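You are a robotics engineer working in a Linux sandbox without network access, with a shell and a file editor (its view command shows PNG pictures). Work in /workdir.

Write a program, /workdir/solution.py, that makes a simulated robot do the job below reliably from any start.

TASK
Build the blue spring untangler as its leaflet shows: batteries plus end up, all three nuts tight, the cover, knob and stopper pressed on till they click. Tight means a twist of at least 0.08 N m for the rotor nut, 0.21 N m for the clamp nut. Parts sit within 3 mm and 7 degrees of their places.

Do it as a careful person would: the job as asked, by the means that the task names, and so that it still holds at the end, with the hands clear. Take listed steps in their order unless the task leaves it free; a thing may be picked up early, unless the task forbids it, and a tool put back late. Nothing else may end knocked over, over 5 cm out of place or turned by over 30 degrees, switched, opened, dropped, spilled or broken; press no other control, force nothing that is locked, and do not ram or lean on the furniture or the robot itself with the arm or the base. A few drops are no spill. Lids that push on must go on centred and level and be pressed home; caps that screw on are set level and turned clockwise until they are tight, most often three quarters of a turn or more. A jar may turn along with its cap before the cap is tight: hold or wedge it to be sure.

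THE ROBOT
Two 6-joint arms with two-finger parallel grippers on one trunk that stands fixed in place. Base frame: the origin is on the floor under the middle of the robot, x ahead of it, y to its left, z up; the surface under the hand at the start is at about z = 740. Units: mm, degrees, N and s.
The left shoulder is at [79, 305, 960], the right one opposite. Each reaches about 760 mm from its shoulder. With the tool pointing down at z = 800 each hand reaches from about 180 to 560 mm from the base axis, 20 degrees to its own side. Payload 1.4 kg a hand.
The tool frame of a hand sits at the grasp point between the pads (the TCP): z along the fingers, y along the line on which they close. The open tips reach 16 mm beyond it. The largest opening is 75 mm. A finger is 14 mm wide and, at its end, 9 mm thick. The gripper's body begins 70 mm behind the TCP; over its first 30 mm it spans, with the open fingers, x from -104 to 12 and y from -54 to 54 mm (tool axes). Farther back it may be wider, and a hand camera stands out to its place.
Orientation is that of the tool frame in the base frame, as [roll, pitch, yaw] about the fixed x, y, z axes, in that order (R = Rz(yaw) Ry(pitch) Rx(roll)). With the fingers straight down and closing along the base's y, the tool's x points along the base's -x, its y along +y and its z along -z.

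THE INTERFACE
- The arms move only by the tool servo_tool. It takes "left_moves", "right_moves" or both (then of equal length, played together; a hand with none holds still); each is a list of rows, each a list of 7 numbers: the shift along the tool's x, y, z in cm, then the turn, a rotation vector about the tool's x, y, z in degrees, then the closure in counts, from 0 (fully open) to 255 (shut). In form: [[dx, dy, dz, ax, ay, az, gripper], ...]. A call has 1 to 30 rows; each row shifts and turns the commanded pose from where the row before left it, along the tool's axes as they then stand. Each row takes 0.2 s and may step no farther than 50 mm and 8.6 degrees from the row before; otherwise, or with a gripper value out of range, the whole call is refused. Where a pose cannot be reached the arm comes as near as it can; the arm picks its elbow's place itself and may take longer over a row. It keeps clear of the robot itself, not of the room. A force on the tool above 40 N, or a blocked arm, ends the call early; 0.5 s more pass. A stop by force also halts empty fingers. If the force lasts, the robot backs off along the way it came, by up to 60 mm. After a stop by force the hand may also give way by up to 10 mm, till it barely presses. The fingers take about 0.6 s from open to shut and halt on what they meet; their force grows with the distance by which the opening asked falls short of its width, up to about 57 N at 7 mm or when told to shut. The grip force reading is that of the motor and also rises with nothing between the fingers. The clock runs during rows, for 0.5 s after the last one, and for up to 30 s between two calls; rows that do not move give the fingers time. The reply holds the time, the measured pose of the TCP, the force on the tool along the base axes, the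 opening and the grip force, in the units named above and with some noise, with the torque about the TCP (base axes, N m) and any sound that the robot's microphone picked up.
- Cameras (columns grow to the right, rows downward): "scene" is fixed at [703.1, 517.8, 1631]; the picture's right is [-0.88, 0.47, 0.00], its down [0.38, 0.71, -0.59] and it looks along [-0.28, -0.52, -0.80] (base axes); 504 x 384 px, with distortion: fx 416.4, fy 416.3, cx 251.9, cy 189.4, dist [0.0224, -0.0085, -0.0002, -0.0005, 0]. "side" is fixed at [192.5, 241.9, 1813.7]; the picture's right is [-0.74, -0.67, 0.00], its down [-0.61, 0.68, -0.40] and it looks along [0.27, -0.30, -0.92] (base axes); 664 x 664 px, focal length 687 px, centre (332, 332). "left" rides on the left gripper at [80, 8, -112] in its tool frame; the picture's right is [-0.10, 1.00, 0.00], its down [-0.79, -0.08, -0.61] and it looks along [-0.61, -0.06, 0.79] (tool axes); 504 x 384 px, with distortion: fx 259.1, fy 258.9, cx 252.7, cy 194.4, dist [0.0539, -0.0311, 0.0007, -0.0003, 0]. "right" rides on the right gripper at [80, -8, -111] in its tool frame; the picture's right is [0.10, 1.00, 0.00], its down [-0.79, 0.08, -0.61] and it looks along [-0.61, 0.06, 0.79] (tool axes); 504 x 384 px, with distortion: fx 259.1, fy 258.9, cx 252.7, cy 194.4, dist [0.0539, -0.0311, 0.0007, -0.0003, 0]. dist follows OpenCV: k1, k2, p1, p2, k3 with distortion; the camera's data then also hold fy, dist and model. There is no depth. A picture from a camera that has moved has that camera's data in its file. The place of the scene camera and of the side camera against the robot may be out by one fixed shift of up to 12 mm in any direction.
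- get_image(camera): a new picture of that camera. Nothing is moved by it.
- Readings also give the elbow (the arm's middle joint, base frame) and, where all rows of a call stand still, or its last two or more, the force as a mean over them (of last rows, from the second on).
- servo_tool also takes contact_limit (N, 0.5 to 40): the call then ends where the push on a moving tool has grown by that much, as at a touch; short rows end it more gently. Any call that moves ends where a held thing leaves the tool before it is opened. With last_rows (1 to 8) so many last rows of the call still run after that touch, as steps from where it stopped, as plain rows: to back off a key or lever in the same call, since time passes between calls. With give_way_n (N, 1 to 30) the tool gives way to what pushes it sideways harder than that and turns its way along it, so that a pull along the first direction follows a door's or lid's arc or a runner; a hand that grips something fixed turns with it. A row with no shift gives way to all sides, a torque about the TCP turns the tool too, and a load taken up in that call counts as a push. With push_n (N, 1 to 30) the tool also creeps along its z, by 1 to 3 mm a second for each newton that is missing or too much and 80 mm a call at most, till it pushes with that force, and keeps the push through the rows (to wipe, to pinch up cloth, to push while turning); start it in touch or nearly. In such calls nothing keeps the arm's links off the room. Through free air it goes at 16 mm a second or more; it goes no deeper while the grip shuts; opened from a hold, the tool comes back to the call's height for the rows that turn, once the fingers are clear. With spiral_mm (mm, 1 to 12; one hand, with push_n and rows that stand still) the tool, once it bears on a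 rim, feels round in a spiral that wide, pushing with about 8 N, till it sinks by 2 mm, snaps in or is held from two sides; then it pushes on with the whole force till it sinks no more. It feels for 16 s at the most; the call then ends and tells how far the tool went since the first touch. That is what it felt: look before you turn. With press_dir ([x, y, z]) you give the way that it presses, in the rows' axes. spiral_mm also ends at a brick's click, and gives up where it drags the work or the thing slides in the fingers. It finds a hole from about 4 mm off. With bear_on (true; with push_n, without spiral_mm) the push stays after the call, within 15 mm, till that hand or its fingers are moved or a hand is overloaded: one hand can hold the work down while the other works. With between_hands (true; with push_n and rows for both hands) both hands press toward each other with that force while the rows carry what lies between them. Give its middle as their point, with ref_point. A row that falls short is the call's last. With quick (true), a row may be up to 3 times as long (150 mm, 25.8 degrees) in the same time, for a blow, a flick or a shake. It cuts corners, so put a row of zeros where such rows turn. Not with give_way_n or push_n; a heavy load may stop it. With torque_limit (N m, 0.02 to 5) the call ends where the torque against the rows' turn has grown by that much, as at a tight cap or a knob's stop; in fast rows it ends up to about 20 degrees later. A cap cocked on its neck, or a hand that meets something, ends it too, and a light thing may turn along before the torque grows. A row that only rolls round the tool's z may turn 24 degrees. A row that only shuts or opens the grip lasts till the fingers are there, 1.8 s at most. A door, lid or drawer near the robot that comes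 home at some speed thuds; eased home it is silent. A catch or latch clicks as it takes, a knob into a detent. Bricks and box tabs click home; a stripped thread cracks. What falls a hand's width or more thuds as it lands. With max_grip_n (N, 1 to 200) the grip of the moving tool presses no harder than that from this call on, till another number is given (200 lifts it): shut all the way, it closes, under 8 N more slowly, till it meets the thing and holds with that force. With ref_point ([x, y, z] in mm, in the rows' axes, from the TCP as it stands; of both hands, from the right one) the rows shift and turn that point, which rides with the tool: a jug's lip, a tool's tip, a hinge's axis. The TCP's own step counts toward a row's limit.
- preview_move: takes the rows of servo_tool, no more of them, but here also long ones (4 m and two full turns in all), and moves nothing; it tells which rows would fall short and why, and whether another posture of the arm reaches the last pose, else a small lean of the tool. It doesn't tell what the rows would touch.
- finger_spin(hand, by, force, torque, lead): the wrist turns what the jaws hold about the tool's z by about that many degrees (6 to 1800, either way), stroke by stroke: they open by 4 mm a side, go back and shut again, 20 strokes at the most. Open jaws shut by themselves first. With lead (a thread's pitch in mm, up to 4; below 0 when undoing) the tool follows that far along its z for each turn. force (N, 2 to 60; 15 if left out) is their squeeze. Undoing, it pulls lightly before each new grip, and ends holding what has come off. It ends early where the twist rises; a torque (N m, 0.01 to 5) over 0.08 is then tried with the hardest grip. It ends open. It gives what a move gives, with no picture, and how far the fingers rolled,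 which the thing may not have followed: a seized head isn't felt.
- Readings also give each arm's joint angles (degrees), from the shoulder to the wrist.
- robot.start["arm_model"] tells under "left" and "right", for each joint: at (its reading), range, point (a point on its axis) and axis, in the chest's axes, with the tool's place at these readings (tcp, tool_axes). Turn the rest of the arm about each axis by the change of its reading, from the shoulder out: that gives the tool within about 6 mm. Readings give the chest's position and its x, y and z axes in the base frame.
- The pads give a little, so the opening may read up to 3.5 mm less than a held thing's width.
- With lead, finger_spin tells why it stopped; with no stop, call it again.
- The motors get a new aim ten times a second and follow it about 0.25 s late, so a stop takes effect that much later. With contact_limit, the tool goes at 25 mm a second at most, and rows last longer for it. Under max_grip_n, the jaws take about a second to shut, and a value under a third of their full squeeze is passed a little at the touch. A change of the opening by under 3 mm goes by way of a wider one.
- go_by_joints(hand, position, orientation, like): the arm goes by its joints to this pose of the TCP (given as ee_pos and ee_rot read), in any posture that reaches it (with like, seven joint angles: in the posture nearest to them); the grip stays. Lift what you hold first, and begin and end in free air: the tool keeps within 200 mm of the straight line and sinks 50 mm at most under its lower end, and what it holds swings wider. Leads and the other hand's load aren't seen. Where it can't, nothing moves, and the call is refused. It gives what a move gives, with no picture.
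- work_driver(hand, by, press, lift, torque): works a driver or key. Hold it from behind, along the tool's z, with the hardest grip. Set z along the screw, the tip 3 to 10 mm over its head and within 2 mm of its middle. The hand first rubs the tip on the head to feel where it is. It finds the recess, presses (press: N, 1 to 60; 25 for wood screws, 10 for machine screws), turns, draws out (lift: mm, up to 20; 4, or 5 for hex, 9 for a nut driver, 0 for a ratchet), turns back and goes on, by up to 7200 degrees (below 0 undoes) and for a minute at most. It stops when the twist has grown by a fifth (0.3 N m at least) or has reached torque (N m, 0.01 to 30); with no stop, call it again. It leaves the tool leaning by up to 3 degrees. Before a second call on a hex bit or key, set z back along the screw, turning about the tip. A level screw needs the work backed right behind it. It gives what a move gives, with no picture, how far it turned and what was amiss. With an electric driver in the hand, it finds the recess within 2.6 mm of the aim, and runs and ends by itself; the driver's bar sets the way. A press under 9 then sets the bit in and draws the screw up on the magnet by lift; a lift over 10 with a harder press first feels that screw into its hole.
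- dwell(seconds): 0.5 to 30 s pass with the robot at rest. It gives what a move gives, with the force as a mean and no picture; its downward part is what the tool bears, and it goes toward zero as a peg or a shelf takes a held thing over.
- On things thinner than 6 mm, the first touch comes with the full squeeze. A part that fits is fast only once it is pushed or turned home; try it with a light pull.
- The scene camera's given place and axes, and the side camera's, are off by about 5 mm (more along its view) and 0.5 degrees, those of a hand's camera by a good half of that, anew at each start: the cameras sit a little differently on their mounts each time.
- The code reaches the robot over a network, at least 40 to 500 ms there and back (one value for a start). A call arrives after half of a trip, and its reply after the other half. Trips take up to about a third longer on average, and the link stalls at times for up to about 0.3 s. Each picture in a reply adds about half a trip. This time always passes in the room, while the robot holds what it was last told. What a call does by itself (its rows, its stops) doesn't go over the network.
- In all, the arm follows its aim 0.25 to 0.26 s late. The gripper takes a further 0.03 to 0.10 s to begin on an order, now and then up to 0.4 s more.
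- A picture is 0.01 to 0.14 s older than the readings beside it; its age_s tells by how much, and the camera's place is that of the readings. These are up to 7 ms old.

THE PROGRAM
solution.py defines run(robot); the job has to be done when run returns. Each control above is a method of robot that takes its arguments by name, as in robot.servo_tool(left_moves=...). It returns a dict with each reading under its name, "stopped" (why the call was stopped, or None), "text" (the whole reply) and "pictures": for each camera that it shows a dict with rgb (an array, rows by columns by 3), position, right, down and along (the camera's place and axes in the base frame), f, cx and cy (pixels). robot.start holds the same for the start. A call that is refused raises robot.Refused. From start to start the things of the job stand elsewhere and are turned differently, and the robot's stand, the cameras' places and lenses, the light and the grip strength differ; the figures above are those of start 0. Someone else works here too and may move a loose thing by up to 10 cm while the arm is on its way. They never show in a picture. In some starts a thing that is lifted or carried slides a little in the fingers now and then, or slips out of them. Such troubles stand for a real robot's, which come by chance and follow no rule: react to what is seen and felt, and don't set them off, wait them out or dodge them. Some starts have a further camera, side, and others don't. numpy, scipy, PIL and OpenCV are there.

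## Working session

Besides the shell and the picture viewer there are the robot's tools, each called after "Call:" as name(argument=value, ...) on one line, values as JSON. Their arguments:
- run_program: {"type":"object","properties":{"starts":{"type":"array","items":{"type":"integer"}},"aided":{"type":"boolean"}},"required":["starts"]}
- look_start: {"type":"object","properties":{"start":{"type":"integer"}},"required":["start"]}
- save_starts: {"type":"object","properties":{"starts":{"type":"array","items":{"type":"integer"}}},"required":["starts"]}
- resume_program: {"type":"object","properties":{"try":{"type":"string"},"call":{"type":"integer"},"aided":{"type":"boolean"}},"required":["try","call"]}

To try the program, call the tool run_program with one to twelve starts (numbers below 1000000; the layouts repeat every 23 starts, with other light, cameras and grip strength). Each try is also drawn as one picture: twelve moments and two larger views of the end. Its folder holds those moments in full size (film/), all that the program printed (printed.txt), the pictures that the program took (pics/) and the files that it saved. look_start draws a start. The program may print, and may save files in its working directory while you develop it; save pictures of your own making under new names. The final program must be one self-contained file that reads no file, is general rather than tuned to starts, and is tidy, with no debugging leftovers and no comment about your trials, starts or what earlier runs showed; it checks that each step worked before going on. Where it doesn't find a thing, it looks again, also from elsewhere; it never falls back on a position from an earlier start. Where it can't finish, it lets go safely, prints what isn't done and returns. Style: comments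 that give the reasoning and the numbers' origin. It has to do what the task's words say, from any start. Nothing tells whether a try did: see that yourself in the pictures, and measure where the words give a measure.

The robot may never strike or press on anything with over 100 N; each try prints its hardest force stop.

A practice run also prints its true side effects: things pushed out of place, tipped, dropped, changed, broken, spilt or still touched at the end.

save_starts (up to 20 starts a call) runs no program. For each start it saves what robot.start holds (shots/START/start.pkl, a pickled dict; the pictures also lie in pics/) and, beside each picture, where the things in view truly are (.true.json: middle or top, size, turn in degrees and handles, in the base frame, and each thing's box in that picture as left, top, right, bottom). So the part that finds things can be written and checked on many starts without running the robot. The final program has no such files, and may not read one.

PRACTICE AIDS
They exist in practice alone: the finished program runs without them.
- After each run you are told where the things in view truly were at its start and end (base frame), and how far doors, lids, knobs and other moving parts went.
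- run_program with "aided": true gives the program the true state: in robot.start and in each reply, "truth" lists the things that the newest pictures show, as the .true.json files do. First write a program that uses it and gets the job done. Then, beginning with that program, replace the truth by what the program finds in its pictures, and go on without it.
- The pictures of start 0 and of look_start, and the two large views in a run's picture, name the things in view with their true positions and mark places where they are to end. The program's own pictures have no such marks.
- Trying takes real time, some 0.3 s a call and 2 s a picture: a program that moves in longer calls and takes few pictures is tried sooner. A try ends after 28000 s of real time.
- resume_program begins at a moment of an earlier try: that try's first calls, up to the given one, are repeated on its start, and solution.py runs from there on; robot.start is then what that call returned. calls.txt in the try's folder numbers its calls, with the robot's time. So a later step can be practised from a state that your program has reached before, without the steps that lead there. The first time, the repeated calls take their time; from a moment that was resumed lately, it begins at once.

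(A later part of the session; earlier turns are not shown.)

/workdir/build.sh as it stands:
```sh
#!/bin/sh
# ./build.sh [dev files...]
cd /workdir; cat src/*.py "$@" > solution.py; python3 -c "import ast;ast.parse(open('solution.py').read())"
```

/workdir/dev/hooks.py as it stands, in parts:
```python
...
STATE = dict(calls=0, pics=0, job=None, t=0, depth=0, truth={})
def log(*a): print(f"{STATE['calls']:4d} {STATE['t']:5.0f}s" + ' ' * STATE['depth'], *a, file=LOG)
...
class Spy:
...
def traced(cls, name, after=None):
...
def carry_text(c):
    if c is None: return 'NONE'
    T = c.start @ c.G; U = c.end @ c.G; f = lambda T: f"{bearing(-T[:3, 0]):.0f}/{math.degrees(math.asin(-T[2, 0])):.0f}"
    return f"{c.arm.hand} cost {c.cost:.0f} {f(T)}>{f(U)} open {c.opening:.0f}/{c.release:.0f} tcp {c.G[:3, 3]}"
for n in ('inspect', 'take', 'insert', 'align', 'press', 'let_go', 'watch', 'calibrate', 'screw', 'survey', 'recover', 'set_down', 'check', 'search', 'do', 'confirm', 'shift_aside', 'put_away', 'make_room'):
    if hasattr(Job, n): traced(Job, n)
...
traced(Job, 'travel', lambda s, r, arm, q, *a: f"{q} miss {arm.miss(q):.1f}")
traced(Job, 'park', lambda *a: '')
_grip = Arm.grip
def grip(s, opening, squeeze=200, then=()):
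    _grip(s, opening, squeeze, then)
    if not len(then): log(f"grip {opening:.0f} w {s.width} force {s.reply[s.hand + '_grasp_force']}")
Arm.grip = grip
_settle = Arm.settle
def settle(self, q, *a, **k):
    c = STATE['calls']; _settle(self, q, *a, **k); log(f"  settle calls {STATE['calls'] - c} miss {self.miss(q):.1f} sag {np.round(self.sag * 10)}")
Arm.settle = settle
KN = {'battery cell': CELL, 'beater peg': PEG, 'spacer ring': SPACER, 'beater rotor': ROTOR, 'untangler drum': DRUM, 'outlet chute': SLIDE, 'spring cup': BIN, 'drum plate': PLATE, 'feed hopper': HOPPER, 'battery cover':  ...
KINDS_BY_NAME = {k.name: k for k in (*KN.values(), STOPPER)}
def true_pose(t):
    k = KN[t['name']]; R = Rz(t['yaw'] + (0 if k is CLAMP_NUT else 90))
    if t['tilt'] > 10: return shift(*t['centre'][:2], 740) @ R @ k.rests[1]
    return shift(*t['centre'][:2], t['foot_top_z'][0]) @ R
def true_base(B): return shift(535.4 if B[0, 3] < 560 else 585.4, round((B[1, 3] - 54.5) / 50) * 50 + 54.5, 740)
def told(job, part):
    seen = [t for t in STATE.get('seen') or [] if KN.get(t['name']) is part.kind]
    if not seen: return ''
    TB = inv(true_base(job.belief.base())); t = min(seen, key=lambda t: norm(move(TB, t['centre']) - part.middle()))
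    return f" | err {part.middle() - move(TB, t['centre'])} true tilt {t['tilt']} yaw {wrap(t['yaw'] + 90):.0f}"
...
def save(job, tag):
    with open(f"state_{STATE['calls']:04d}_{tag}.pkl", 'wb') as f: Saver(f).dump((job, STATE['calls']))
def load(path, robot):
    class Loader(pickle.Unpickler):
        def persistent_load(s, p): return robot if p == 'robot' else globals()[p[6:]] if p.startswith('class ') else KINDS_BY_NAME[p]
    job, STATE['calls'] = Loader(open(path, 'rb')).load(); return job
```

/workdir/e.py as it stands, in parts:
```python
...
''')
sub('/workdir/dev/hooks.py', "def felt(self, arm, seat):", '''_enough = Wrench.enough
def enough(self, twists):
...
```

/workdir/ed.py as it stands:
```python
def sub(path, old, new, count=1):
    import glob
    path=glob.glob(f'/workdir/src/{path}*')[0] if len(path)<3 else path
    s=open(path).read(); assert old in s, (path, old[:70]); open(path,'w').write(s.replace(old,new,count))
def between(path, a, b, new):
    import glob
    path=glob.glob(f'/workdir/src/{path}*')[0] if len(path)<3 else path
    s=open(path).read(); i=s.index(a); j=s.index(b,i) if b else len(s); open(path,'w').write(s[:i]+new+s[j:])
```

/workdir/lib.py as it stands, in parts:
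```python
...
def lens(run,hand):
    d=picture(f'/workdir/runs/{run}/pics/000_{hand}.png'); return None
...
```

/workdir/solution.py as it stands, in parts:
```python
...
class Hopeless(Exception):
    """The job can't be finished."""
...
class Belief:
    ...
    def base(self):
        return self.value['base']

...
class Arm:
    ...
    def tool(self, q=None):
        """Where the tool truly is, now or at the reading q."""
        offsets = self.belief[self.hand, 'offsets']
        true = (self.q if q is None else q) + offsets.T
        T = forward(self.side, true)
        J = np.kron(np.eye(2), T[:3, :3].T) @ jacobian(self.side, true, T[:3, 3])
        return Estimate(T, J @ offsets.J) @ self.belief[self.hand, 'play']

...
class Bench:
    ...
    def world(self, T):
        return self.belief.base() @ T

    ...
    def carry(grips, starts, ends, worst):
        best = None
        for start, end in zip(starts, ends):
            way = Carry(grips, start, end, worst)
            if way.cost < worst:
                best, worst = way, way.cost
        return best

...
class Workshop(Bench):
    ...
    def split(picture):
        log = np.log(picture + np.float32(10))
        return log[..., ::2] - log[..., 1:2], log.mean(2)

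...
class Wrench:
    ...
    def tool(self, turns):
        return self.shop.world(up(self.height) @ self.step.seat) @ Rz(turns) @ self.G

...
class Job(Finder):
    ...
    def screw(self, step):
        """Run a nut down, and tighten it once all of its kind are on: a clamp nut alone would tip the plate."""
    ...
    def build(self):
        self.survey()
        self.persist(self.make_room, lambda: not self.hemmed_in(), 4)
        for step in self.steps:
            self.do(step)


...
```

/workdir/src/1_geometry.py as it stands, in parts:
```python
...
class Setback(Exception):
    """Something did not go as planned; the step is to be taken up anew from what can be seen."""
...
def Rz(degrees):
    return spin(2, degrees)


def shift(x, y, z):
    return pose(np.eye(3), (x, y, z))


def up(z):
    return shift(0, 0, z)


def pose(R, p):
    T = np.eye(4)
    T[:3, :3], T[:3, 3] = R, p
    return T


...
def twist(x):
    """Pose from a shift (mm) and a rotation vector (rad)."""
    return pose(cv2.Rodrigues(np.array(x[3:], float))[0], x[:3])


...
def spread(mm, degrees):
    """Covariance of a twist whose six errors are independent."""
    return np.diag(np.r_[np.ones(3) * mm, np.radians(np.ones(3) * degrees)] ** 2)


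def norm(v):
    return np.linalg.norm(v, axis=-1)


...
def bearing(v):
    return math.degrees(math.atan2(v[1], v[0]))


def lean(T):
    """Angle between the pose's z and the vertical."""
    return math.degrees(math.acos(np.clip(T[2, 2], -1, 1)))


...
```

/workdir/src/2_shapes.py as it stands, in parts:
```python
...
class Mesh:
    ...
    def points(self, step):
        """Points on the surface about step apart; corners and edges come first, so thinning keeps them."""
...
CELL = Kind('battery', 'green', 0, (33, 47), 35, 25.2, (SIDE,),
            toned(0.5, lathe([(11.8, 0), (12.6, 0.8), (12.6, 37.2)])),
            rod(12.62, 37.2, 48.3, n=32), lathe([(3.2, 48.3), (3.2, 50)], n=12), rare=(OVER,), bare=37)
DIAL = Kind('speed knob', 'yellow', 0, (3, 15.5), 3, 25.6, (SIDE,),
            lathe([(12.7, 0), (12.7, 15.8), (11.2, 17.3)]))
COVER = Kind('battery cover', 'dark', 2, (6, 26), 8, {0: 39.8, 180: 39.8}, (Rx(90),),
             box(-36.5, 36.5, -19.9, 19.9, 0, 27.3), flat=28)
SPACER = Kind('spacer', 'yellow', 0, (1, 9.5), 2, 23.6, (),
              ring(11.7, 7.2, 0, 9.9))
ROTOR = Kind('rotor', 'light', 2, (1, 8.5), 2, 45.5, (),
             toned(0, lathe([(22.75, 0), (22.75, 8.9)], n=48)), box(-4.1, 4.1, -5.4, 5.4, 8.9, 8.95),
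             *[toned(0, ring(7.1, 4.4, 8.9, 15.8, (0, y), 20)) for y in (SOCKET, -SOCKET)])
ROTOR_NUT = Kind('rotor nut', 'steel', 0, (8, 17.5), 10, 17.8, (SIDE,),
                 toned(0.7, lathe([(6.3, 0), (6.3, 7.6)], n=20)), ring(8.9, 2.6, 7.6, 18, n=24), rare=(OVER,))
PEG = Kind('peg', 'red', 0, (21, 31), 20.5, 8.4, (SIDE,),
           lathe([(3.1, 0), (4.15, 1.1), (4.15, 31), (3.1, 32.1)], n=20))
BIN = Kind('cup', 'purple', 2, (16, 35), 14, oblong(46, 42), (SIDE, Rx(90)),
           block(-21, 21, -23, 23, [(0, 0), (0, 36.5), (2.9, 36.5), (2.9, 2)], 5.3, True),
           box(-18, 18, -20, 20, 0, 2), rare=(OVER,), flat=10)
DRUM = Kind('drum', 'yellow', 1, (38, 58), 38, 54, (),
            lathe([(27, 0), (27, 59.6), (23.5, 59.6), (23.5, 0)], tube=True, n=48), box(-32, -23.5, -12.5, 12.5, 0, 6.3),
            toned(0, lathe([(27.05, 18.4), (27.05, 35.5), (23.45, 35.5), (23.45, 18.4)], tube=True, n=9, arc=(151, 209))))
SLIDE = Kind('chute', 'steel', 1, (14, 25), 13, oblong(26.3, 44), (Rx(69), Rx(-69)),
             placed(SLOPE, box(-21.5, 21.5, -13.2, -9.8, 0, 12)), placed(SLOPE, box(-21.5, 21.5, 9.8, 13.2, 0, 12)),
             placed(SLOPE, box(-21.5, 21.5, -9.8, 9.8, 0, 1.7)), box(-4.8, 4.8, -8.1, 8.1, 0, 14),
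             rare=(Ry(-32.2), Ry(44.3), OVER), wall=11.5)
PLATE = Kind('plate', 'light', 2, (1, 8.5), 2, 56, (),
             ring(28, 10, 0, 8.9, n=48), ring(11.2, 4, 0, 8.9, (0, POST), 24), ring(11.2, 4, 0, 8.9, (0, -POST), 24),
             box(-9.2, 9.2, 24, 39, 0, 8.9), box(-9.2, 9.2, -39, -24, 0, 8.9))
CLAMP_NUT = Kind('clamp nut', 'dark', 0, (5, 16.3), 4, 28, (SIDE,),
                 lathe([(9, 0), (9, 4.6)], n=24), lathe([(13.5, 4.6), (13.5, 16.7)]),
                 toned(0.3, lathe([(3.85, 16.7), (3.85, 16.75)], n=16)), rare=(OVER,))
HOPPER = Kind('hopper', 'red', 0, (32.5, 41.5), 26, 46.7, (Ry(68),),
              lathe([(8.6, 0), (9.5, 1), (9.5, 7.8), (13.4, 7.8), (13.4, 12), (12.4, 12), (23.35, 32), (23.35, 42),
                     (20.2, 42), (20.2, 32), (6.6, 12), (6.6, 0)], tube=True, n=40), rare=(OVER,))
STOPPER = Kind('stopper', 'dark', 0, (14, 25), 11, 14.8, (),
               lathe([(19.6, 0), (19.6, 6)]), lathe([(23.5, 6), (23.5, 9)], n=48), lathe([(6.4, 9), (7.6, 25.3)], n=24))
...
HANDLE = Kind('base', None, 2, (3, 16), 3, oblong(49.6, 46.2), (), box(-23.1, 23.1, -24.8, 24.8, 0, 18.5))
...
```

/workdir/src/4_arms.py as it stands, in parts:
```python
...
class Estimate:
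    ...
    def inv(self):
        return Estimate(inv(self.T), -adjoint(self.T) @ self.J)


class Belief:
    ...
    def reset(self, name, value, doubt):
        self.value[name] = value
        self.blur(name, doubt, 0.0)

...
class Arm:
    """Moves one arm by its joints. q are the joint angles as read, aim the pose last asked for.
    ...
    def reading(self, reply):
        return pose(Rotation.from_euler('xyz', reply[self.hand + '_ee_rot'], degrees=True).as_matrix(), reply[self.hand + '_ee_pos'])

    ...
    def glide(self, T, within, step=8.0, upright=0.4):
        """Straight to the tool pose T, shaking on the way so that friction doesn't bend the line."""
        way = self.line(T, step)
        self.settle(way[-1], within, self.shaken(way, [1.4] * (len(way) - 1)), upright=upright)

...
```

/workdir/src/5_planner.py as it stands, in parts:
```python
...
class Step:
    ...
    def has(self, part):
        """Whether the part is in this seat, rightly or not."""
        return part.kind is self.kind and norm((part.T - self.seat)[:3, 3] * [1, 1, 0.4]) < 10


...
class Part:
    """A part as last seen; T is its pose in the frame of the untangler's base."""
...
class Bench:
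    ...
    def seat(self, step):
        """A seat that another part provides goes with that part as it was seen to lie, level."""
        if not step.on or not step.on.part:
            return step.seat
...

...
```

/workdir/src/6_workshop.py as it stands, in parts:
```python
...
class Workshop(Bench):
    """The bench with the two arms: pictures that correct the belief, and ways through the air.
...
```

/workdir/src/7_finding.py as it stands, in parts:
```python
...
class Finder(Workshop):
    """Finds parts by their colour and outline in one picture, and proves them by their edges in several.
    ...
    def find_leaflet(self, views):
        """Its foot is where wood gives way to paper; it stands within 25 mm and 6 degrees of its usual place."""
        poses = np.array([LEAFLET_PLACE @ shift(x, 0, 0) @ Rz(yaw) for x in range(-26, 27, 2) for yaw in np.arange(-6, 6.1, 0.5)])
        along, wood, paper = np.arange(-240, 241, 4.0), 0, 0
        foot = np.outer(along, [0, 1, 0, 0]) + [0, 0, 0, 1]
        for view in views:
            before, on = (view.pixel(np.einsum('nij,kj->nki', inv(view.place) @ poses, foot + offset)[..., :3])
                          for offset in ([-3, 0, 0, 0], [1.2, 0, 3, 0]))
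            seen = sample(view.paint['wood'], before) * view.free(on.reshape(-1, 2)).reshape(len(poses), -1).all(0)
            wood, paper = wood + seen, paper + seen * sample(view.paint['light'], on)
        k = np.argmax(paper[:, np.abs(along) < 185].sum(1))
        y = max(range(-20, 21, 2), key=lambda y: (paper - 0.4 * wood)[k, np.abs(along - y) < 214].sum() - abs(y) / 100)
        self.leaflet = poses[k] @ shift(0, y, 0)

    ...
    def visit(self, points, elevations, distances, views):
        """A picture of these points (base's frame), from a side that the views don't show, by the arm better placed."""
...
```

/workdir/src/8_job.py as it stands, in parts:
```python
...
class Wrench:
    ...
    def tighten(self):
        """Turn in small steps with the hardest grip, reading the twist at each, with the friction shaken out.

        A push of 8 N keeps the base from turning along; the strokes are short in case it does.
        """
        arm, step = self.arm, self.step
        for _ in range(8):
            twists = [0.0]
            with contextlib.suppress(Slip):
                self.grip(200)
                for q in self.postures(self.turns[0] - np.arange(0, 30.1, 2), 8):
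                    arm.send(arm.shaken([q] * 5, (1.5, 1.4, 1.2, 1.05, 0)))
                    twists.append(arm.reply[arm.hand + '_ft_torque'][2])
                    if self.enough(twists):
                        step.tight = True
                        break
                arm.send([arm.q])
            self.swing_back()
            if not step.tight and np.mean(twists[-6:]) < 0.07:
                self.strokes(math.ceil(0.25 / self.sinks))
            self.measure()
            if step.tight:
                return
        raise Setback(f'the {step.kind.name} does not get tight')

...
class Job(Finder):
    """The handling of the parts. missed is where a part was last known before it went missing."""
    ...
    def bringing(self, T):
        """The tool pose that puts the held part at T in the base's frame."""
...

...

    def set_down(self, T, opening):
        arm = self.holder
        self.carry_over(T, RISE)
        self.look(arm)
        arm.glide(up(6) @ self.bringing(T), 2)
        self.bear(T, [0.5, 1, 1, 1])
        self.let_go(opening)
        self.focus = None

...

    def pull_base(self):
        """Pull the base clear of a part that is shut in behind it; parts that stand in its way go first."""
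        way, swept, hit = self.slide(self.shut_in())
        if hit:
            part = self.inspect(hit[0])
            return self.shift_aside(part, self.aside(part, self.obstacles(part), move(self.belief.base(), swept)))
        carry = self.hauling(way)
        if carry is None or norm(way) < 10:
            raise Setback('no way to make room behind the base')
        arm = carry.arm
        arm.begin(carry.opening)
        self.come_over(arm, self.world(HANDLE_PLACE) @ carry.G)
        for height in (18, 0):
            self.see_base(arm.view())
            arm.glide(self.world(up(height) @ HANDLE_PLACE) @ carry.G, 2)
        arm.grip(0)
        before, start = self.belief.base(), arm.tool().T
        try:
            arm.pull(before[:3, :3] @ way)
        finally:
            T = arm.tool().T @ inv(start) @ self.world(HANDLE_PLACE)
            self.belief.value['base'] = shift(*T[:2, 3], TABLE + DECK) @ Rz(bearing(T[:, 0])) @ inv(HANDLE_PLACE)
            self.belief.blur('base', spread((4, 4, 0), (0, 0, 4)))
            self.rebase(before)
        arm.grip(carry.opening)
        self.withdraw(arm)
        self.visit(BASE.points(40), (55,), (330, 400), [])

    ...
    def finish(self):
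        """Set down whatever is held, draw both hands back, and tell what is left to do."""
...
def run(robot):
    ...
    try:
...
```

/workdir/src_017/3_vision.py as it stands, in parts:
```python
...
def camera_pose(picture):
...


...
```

View /workdir/v/a.png

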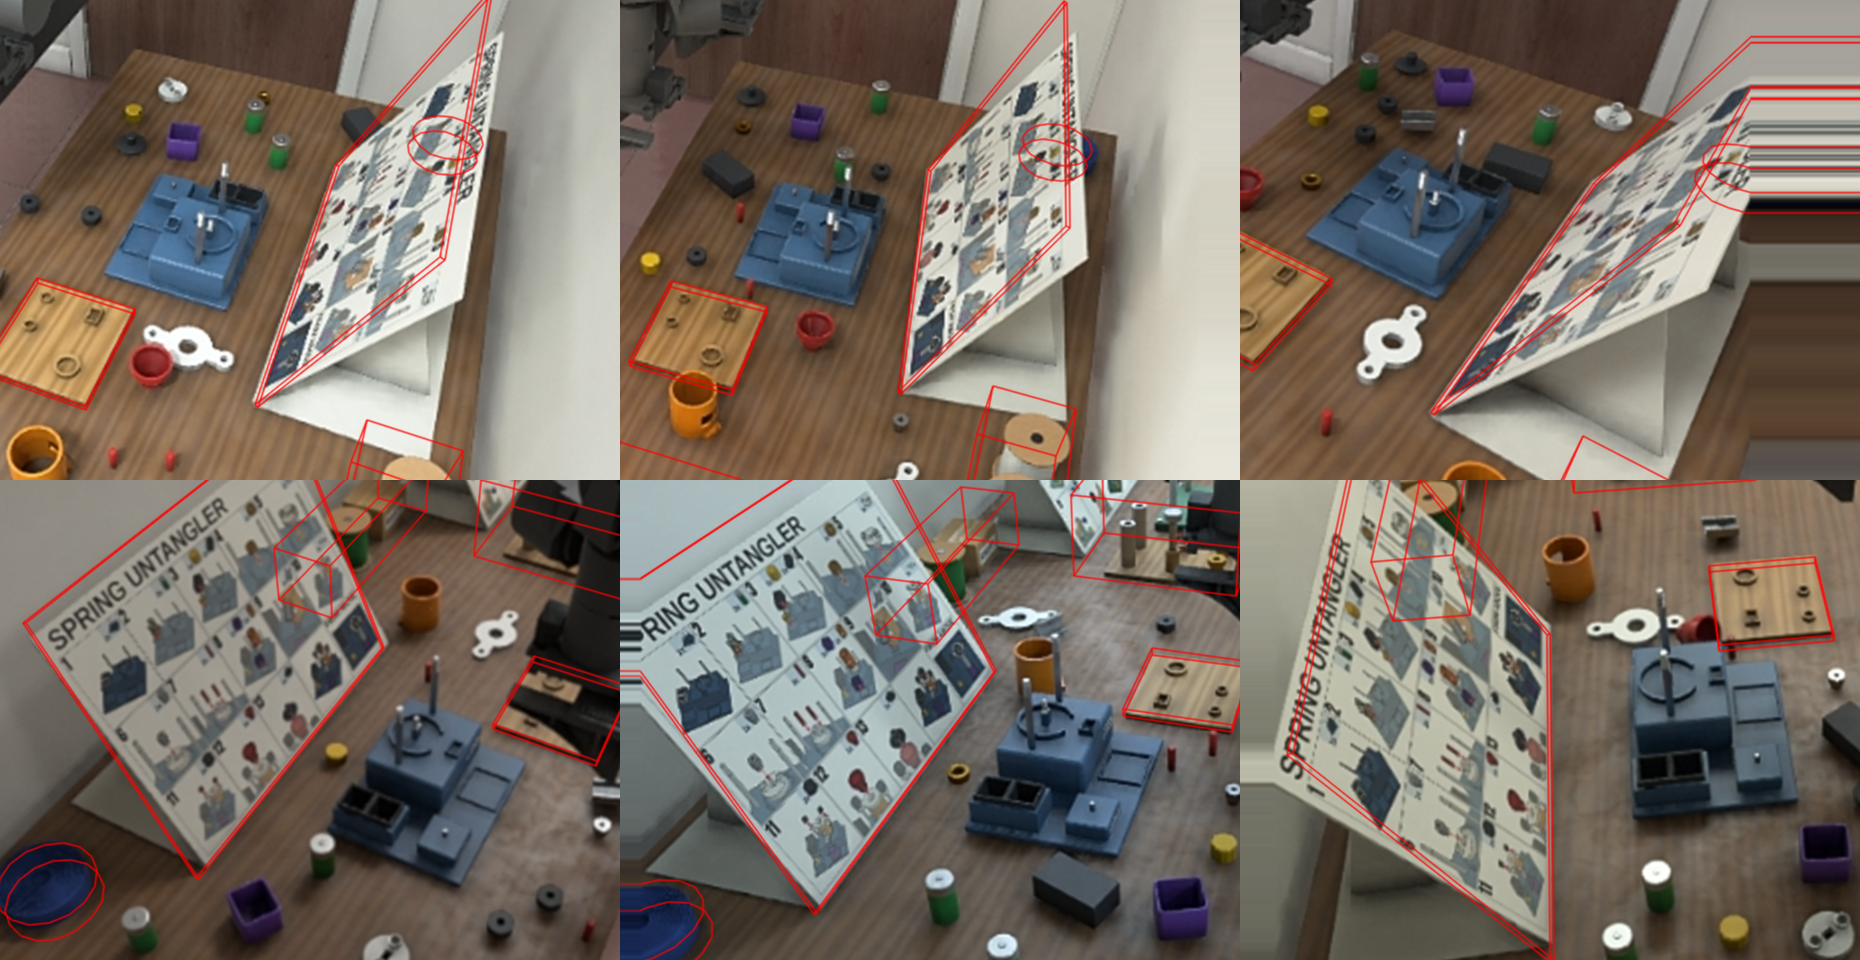

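```bash
cd /workdir && python3 - <<'E'
from ed import *
sub('7',"np.arange(-6, 6.1, 0.5)","np.arange(-8, 8.1, 0.5)")
sub('7',"25 mm and 6 degrees","25 mm and 8 degrees")
E
for r in runs/017_*; do echo $r $(tail -1 $r/printed.txt) $(stat -c %y $r/pics/000_left.png | cut -c12-19) $(stat -c %y $r/log.txt | cut -c12-19); done
```

```text
runs/017_start100 cpu 298 316 111 MB 291 00:00:00 12:50:54
runs/017_start102 cpu 176 376 94 MB 325 00:00:00 13:03:57
runs/017_start104 cpu 179 462 117 MB 326 00:00:00 13:01:34
runs/017_start105 cpu 228 187 81 MB 698 00:00:00 12:45:15
runs/017_start106 cpu 166 424 105 MB 273 00:00:00 13:02:36
runs/017_start109 cpu 171 414 107 MB 309 00:00:00 13:02:03
runs/017_start113 cpu 369 439 165 MB 778 00:00:00 13:01:16
runs/017_start92 cpu 194 417 110 MB 325 00:00:00 13:00:38
runs/017_start94 cpu 153 471 100 MB 318 00:00:00 13:06:29
runs/017_start98 cpu 130 131 49 MB 308 00:00:00 12:39:19
runs/017_start99 cpu 176 419 107 MB 291 00:00:00 13:05:11
```

```bash
cd /workdir && cat p1.py; python3 -m pyflakes --version; python3 -c "
import pickle;d=pickle.load(open('shots/1/start.pkl','rb'));print(d.keys())"
```

```text
import os,sys,time,pickle
for f in ('1_geometry','2_shapes','5_planner'): exec(open(f'src/{f}.py').read())
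np.set_printoptions(precision=1,suppress=True,linewidth=170)
L=pickle.load(open('layouts.pkl','rb'))
KN={'battery cell':CELL,'beater peg':PEG,'spacer ring':SPACER,'beater rotor':ROTOR,'untangler drum':DRUM,'outlet chute':SLIDE,'spring cup':BIN,'drum plate':PLATE,'feed hopper':HOPPER,'battery cover':COVER,'speed knob':DIAL,'rotor nut':ROTOR_NUT,'clamp nut':CLAMP_NUT}
def true_base(s):
    x,y=L[s][0][:2,3];return shift(535.4 if x<560 else 585.4,round((y-8-54.5)/50)*50+54.5,740)
def true_pose(t):
    k=KN[t['name']];R=Rz(t['yaw']+(0 if k is CLAMP_NUT else 90))
    if t['tilt']>10: return shift(*t['centre'][:2],740)@R@k.rests[1]
    return shift(*t['centre'][:2],t['foot_top_z'][0])@R
class A:
    def __init__(s,side): s.side=side
    def joints(s,T): return backward(s.side,T)
class Bf:
    def __init__(s,B): s.B=B
    def base(s): return s.B
def desc(c):
    T=c.start@c.G;U=c.end@c.G;f=lambda T:f"{bearing(-T[:3,0]+T[:3,2]*0):.0f}/{math.degrees(math.asin(-T[2,0])):.0f}"
    return f"{'LR'[c.arm.side<0]} {c.cost:.0f} {f(T)}>{f(U)}"
if __name__=='__main__':
  for s in [int(a) for a in sys.argv[1:]] or range(23):
    B=true_base(s);b=Bench(Bf(B),[A(1),A(-1)]);t0=time.time()
    b.parts=[Part(KN[t['name']],inv(B)@true_pose(t)) for t in L[s][1]];b.parts.append(Part(STOPPER,shift(-250,-400,0)));out=[]
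    def do(p,c):
        p.T=inv(B)@c.end
        if lean(p.T)<10: p.T=shift(*p.T[:3,3])@Rz(bearing(p.T[:,0]))
    for k in range(5):
        p=b.shut_in()
        if p is None: break
        way,swept,hit=b.slide(p)
        if hit: c=b.aside(hit[0],b.obstacles(hit[0]),move(B,swept)); out.append(f'clear {hit[0].kind.name} '+desc(c)); do(hit[0],c); continue
        c=b.hauling(way); out.append(f'pull {way} '+(desc(c) if c else 'NONE'))
        B0=B; B=b.belief.B=B@shift(*way)@HANDLE_PLACE@Rz(float(os.environ.get('YAW',0)))@inv(HANDLE_PLACE); b.rebase(B0)
    for k in range(4):
        p=b.hemmed_in()
        if p is None: break
        c=b.aside(p,b.obstacles(p));out.append(f'early {p.kind.name} '+(desc(c) if c else 'NONE'))
        if c is None: break
        do(p,c)
    for st in b.steps:
        p=min([p for p in b.parts if p.kind is st.kind and not p.fitted],key=lambda p:lean(p.T));txt=[]
        for k in range(5):
            o,c,final=b.plan(p,st)
            if c is None: txt.append(f'NONE at {p.T[:2,3]} r={min(norm((B@p.T)[:2,3]-shoulder(x)[:2]) for x in (1,-1)):.0f}');break
            txt.append(('' if o is p else o.kind.name+' ')+desc(c)+('' if np.allclose(c.G,c.reach) else ' skew%.0f'%np.degrees(norm(untwist(inv(c.G)@c.reach)[3:]))));do(o,c)
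            if final: break
        p.T=b.seat(st);p.fitted=True;st.part=p
        if len(txt)>1 or c is None or c.cost>12: out.append(f"{st.kind.name}: "+' | '.join(txt))
    print(s,B[:2,3],f'{time.time()-t0:.0f}s','; '.join(out),flush=True)
dict_keys(['stopped', 'text', 'time_s', 'left_ee_pos', 'left_ee_rot', 'left_wrist_force', 'left_ft_torque', 'left_width', 'left_grasp_force', 'left_joint angles', 'left_elbow', 'right_ee_pos', 'right_ee_rot', 'right_wrist_force', 'right_ft_torque', 'right_width', 'right_grasp_force', 'right_joint angles', 'right_elbow', 'chest position', 'chest axes', 'pictures', 'arm_model'])
python3.13: No module named pyflakes
```

```bash
cd /workdir && cat > mock.py <<'E'
"""whole logic against a perfect robot, vision stubbed"""
import os,sys,time,pickle,glob,traceback
for f in sorted(glob.glob('src/*.py')): exec(compile(open(f).read(),f,'exec'))
np.set_printoptions(precision=1,suppress=True,linewidth=170)
L=pickle.load(open('layouts.pkl','rb'))
KN={'battery cell':CELL,'beater peg':PEG,'spacer ring':SPACER,'beater rotor':ROTOR,'untangler drum':DRUM,'outlet chute':SLIDE,'spring cup':BIN,'drum plate':PLATE,'feed hopper':HOPPER,'battery cover':COVER,'speed knob':DIAL,'rotor nut':ROTOR_NUT,'clamp nut':CLAMP_NUT}
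def true_base(s):
    x,y=L[s][0][:2,3];return shift(535.4 if x<560 else 585.4,round((y-8-54.5)/50)*50+54.5,740)
def true_pose(t):
    k=KN[t['name']];R=Rz(t['yaw']+(0 if k is CLAMP_NUT else 90))
    if t['tilt']>10: return shift(*t['centre'][:2],740)@R@k.rests[1]
    return shift(*t['centre'][:2],t['foot_top_z'][0])@R
class Robot:
    class Refused(Exception): pass
    def __init__(s,n):
        s.start=pickle.load(open(f'shots/{n}/start.pkl','rb')); s.t=0; s.T={h:Arm.reading(type('x',(),dict(hand=h)),s.start) for h in ('left','right')}
        s.lens={h:inv(s.T[h])@camera_pose(s.start['pictures'][h]) for h in s.T}; s.w=dict(left=75,right=75); s.thing=0; s.heard=None; s.calls=0; s.tq=0
    def reply(s):
        r=dict(stopped=None,text='',heard=s.heard,time_s=s.t); s.calls+=1
        for h,T in s.T.items(): r.update({h+'_ee_pos':T[:3,3],h+'_ee_rot':Rotation.from_matrix(T[:3,:3]).as_euler('xyz',degrees=True),h+'_width':s.w[h],h+'_ft_torque':[0,0,s.tq]})
        return r
    def servo_tool(s,max_grip_n=200,**k):
        for name,rows in k.items():
            h=name[:-6]; assert 0<len(rows)<=30
            for r in rows:
                assert norm(np.array(r[:3]))<=5 and norm(np.array(r[3:6]))<=8.6 and 0<=r[6]<=255, r
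                s.T[h]=s.T[h]@twist(np.r_[np.array(r[:3])*10,np.radians(r[3:6])]); s.w[h]=s.thing if r[6]==255 else 75*(1-r[6]/255)
            s.t+=.2*len(rows)+.8
        return s.reply()
    def go_by_joints(s,hand,position,orientation,like):
        s.T[hand]=pose(Rotation.from_euler('xyz',orientation,degrees=True).as_matrix(),position); s.t+=1.2; return s.reply()
    def get_image(s,camera):
        p=dict(s.start['pictures'][camera]); s.t+=.5
        if camera in s.T: T=s.T[camera]@s.lens[camera]; p.update(position=T[:3,3],right=T[:3,0],down=T[:3,1],along=T[:3,2])
        return dict(pictures={camera:p})
class F: good=True; count=100; proof=share=.8
Arm.STIFFNESS=Arm.STIFFNESS*1e3
Workshop.observe=lambda *a,**k: F
Finder.prepare=lambda s,v: v
def wrapm(cls,name,before=None,after=None):
    f=getattr(cls,name)
    def g(self,*a,**k):
        if before: before(self,*a)
        r=f(self,*a,**k)
        if after: after(self,*a)
        return r
    setattr(cls,name,g)
wrapm(Job,'take',lambda s,p,c: setattr(s.robot,'thing',c.width-1))
wrapm(Job,'pull_base',lambda s: (setattr(s.robot,'thing',45),print(' pull_base')))
wrapm(Wrench,'grip',lambda s,*a: setattr(s.shop.robot,'thing',s.step.kind.widths[0]-1))
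wrapm(Wrench,'tighten',lambda s: setattr(s.shop.robot,'tq',.45))
wrapm(Job,'press',lambda s,*a: setattr(s.robot,'heard','snap'),lambda s,*a: setattr(s.robot,'heard',None))
def ins(s,step,seat):
    if step.click or step.pitch: pass
    if step.pitch: s.holder.glide(s.bringing(up(7)@seat),1)
wrapm(Job,'insert',None,ins)
_b=Job.bear
def bear(s,T,*a):
    _b(s,T,*a)
    for st in s.steps:
        if st.has(Part(s.focus.kind,T)) and not st.pitch and not st.part: _b(s,up(st.seat[2,3]-T[2,3])@T,[1,1])
Job.bear=bear
def setd(s,T,o): s._p=s.focus
def setd2(s,T,o):
    if lean(s._p.T)<10: s._p.T=shift(*s._p.T[:3,3])@Rz(bearing(s._p.T[:,0]))
wrapm(Job,'set_down',setd,setd2)
def inspect(s,part):
    views=[]
    for e in ((55,40),(35,50)): views.append(s.visit(part.points()[::12],e,(170,220,280,340),views))
    return part
Finder.inspect=inspect
_i=Setback.__init__
Setback.__init__=lambda s,*a:(_i(s,*a),print('  SETBACK',*a,[f.name for f in traceback.extract_stack()[-6:-1]],flush=True))[0]
def persist(self,task,done,tries,_p=Job.persist):
    def t():
        try: task()
        except ValueError: traceback.print_exc(); raise
    return _p(self,t,done,tries)
Job.persist=persist
for n in map(int,sys.argv[1:]):
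    r=Robot(n); B=true_base(n); t0=time.time()
    def survey(s):
        s.belief.reset('base',B,spread(1,.1)); s.parts=[Part(KN[t['name']],inv(B)@true_pose(t)) for t in L[n][1]]+[Part(STOPPER,shift(-200,-370,0))]; s.surveyed=True
    Finder.survey=survey; Job.spot_base=lambda *a: None
    run(r); print(n,f'sim {r.t:.0f}s calls {r.calls} cpu {time.time()-t0:.0f}',flush=True)
E
(OMP_NUM_THREADS=1 timeout 560 python3 mock.py 1 5 > m1.txt 2>&1 &  OMP_NUM_THREADS=1 timeout 560 python3 mock.py 18 14 > m2.txt 2>&1; wait); tail -40 m1.txt m2.txt
```

```text
tail: option used in invalid context -- 4
```

```bash
cd /workdir && tail -n 40 m1.txt; tail -n 40 m2.txt
```

```text
  SETBACK the battery does not go in ['t', '<lambda>', 'advance', 'g', 'insert']
the battery does not go in
  SETBACK the battery does not go in ['t', '<lambda>', 'advance', 'g', 'insert']
the battery does not go in
  SETBACK the battery does not go in ['t', '<lambda>', 'advance', 'g', 'insert']
the battery does not go in
  SETBACK the battery does not go in ['t', '<lambda>', 'advance', 'g', 'insert']
the battery does not go in
  SETBACK the battery does not go in ['t', '<lambda>', 'advance', 'g', 'insert']
the battery does not go in
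Giving up: the battery would not go in
Not done: battery, battery, speed knob, battery cover, spacer, rotor, rotor nut, peg, peg, cup, drum, chute, plate, clamp nut, clamp nut, hopper, stopper
1 sim 2083s calls 501 cpu 290
  SETBACK the battery does not go in ['t', '<lambda>', 'advance', 'g', 'insert']
the battery does not go in
  SETBACK the battery does not go in ['t', '<lambda>', 'advance', 'g', 'insert']
the battery does not go in
  SETBACK the battery does not go in ['t', '<lambda>', 'advance', 'g', 'insert']
the battery does not go in
  SETBACK the battery does not go in ['t', '<lambda>', 'advance', 'g', 'insert']
the battery does not go in
  SETBACK the battery does not go in ['t', '<lambda>', 'advance', 'g', 'insert']
the battery does not go in
  SETBACK the battery does not go in ['t', '<lambda>', 'advance', 'g', 'insert']
the battery does not go in
  SETBACK the battery does not go in ['t', '<lambda>', 'advance', 'g', 'insert']
the battery does not go in
  SETBACK the battery does not go in ['t', '<lambda>', 'advance', 'g', 'insert']
the battery does not go in
  SETBACK the battery does not go in ['t', '<lambda>', 'advance', 'g', 'insert']
the battery does not go in
  SETBACK the battery does not go in ['t', '<lambda>', 'advance', 'g', 'insert']
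the battery does not go in
  SETBACK the battery does not go in ['t', '<lambda>', 'advance', 'g', 'insert']
the battery does not go in
  SETBACK the battery does not go in ['t', '<lambda>', 'advance', 'g', 'insert']
the battery does not go in
Giving up: the battery would not go in
Not done: battery, battery, speed knob, battery cover, spacer, rotor, rotor nut, peg, peg, cup, drum, chute, plate, clamp nut, clamp nut, hopper, stopper
5 sim 2100s calls 491 cpu 262
  SETBACK the battery does not go in ['t', '<lambda>', 'advance', 'g', 'insert']
the battery does not go in
  SETBACK the battery does not go in ['t', '<lambda>', 'advance', 'g', 'insert']
the battery does not go in
  SETBACK the battery does not go in ['t', '<lambda>', 'advance', 'g', 'insert']
the battery does not go in
  SETBACK the battery does not go in ['t', '<lambda>', 'advance', 'g', 'insert']
the battery does not go in
  SETBACK the battery does not go in ['t', '<lambda>', 'advance', 'g', 'insert']
the battery does not go in
  SETBACK the battery does not go in ['t', '<lambda>', 'advance', 'g', 'insert']
the battery does not go in
  SETBACK the battery does not go in ['t', '<lambda>', 'advance', 'g', 'insert']
the battery does not go in
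  SETBACK the battery does not go in ['t', '<lambda>', 'advance', 'g', 'insert']
the battery does not go in
  SETBACK the battery does not go in ['t', '<lambda>', 'advance', 'g', 'insert']
the battery does not go in
  SETBACK the battery does not go in ['t', '<lambda>', 'advance', 'g', 'insert']
the battery does not go in
Giving up: the battery would not go in
Not done: battery, battery, speed knob, battery cover, spacer, rotor, rotor nut, peg, peg, cup, drum, chute, plate, clamp nut, clamp nut, hopper, stopper
18 sim 2114s calls 518 cpu 317
  SETBACK the battery does not go in ['t', '<lambda>', 'advance', 'g', 'insert']
the battery does not go in
  SETBACK the battery does not go in ['t', '<lambda>', 'advance', 'g', 'insert']
the battery does not go in
  SETBACK the battery does not go in ['t', '<lambda>', 'advance', 'g', 'insert']
the battery does not go in
  SETBACK the battery does not go in ['t', '<lambda>', 'advance', 'g', 'insert']
the battery does not go in
  SETBACK the battery does not go in ['t', '<lambda>', 'advance', 'g', 'insert']
the battery does not go in
  SETBACK the battery does not go in ['t', '<lambda>', 'advance', 'g', 'insert']
the battery does not go in
  SETBACK the battery does not go in ['t', '<lambda>', 'advance', 'g', 'insert']
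the battery does not go in
  SETBACK the battery does not go in ['t', '<lambda>', 'advance', 'g', 'insert']
the battery does not go in
  SETBACK the battery does not go in ['t', '<lambda>', 'advance', 'g', 'insert']
```

```bash
cd /workdir && python3 - <<'E'
s=open('mock.py').read()
s=s.replace("if st.has(Part(s.focus.kind,T)) and not st.pitch and not st.part:","if st.kind is s.focus.kind and norm((T-st.seat)[:2,3])<5 and not st.pitch and not st.part:")
s=s.replace("""    if step.click or step.pitch: pass
    if step.pitch: s.holder.glide(s.bringing(up(7)@seat),1)
""","    pass\n").replace("        if st.kind is s.focus.kind and norm((T-st.seat)[:2,3])<5 and not st.pitch and not st.part: _b(s,up(st.seat[2,3]-T[2,3])@T,[1,1])","        if st.kind is s.focus.kind and norm((T-st.seat)[:2,3])<5 and not st.part: _b(s,up(st.seat[2,3]-T[2,3]+7*bool(st.pitch))@T,[1,1])")
open('mock.py','w').write(s)
E
(OMP_NUM_THREADS=1 timeout 560 python3 mock.py 1 5 > m1.txt 2>&1 &  OMP_NUM_THREADS=1 timeout 560 python3 mock.py 18 14 > m2.txt 2>&1; wait); tail -n 30 m1.txt; tail -n 30 m2.txt
```

```text
 pull_base
 pull_base
The untangler is built.
1 sim 2264s calls 689 cpu 327
 pull_base
 pull_base
 pull_base
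The untangler is built.
18 sim 2198s calls 664 cpu 419
```

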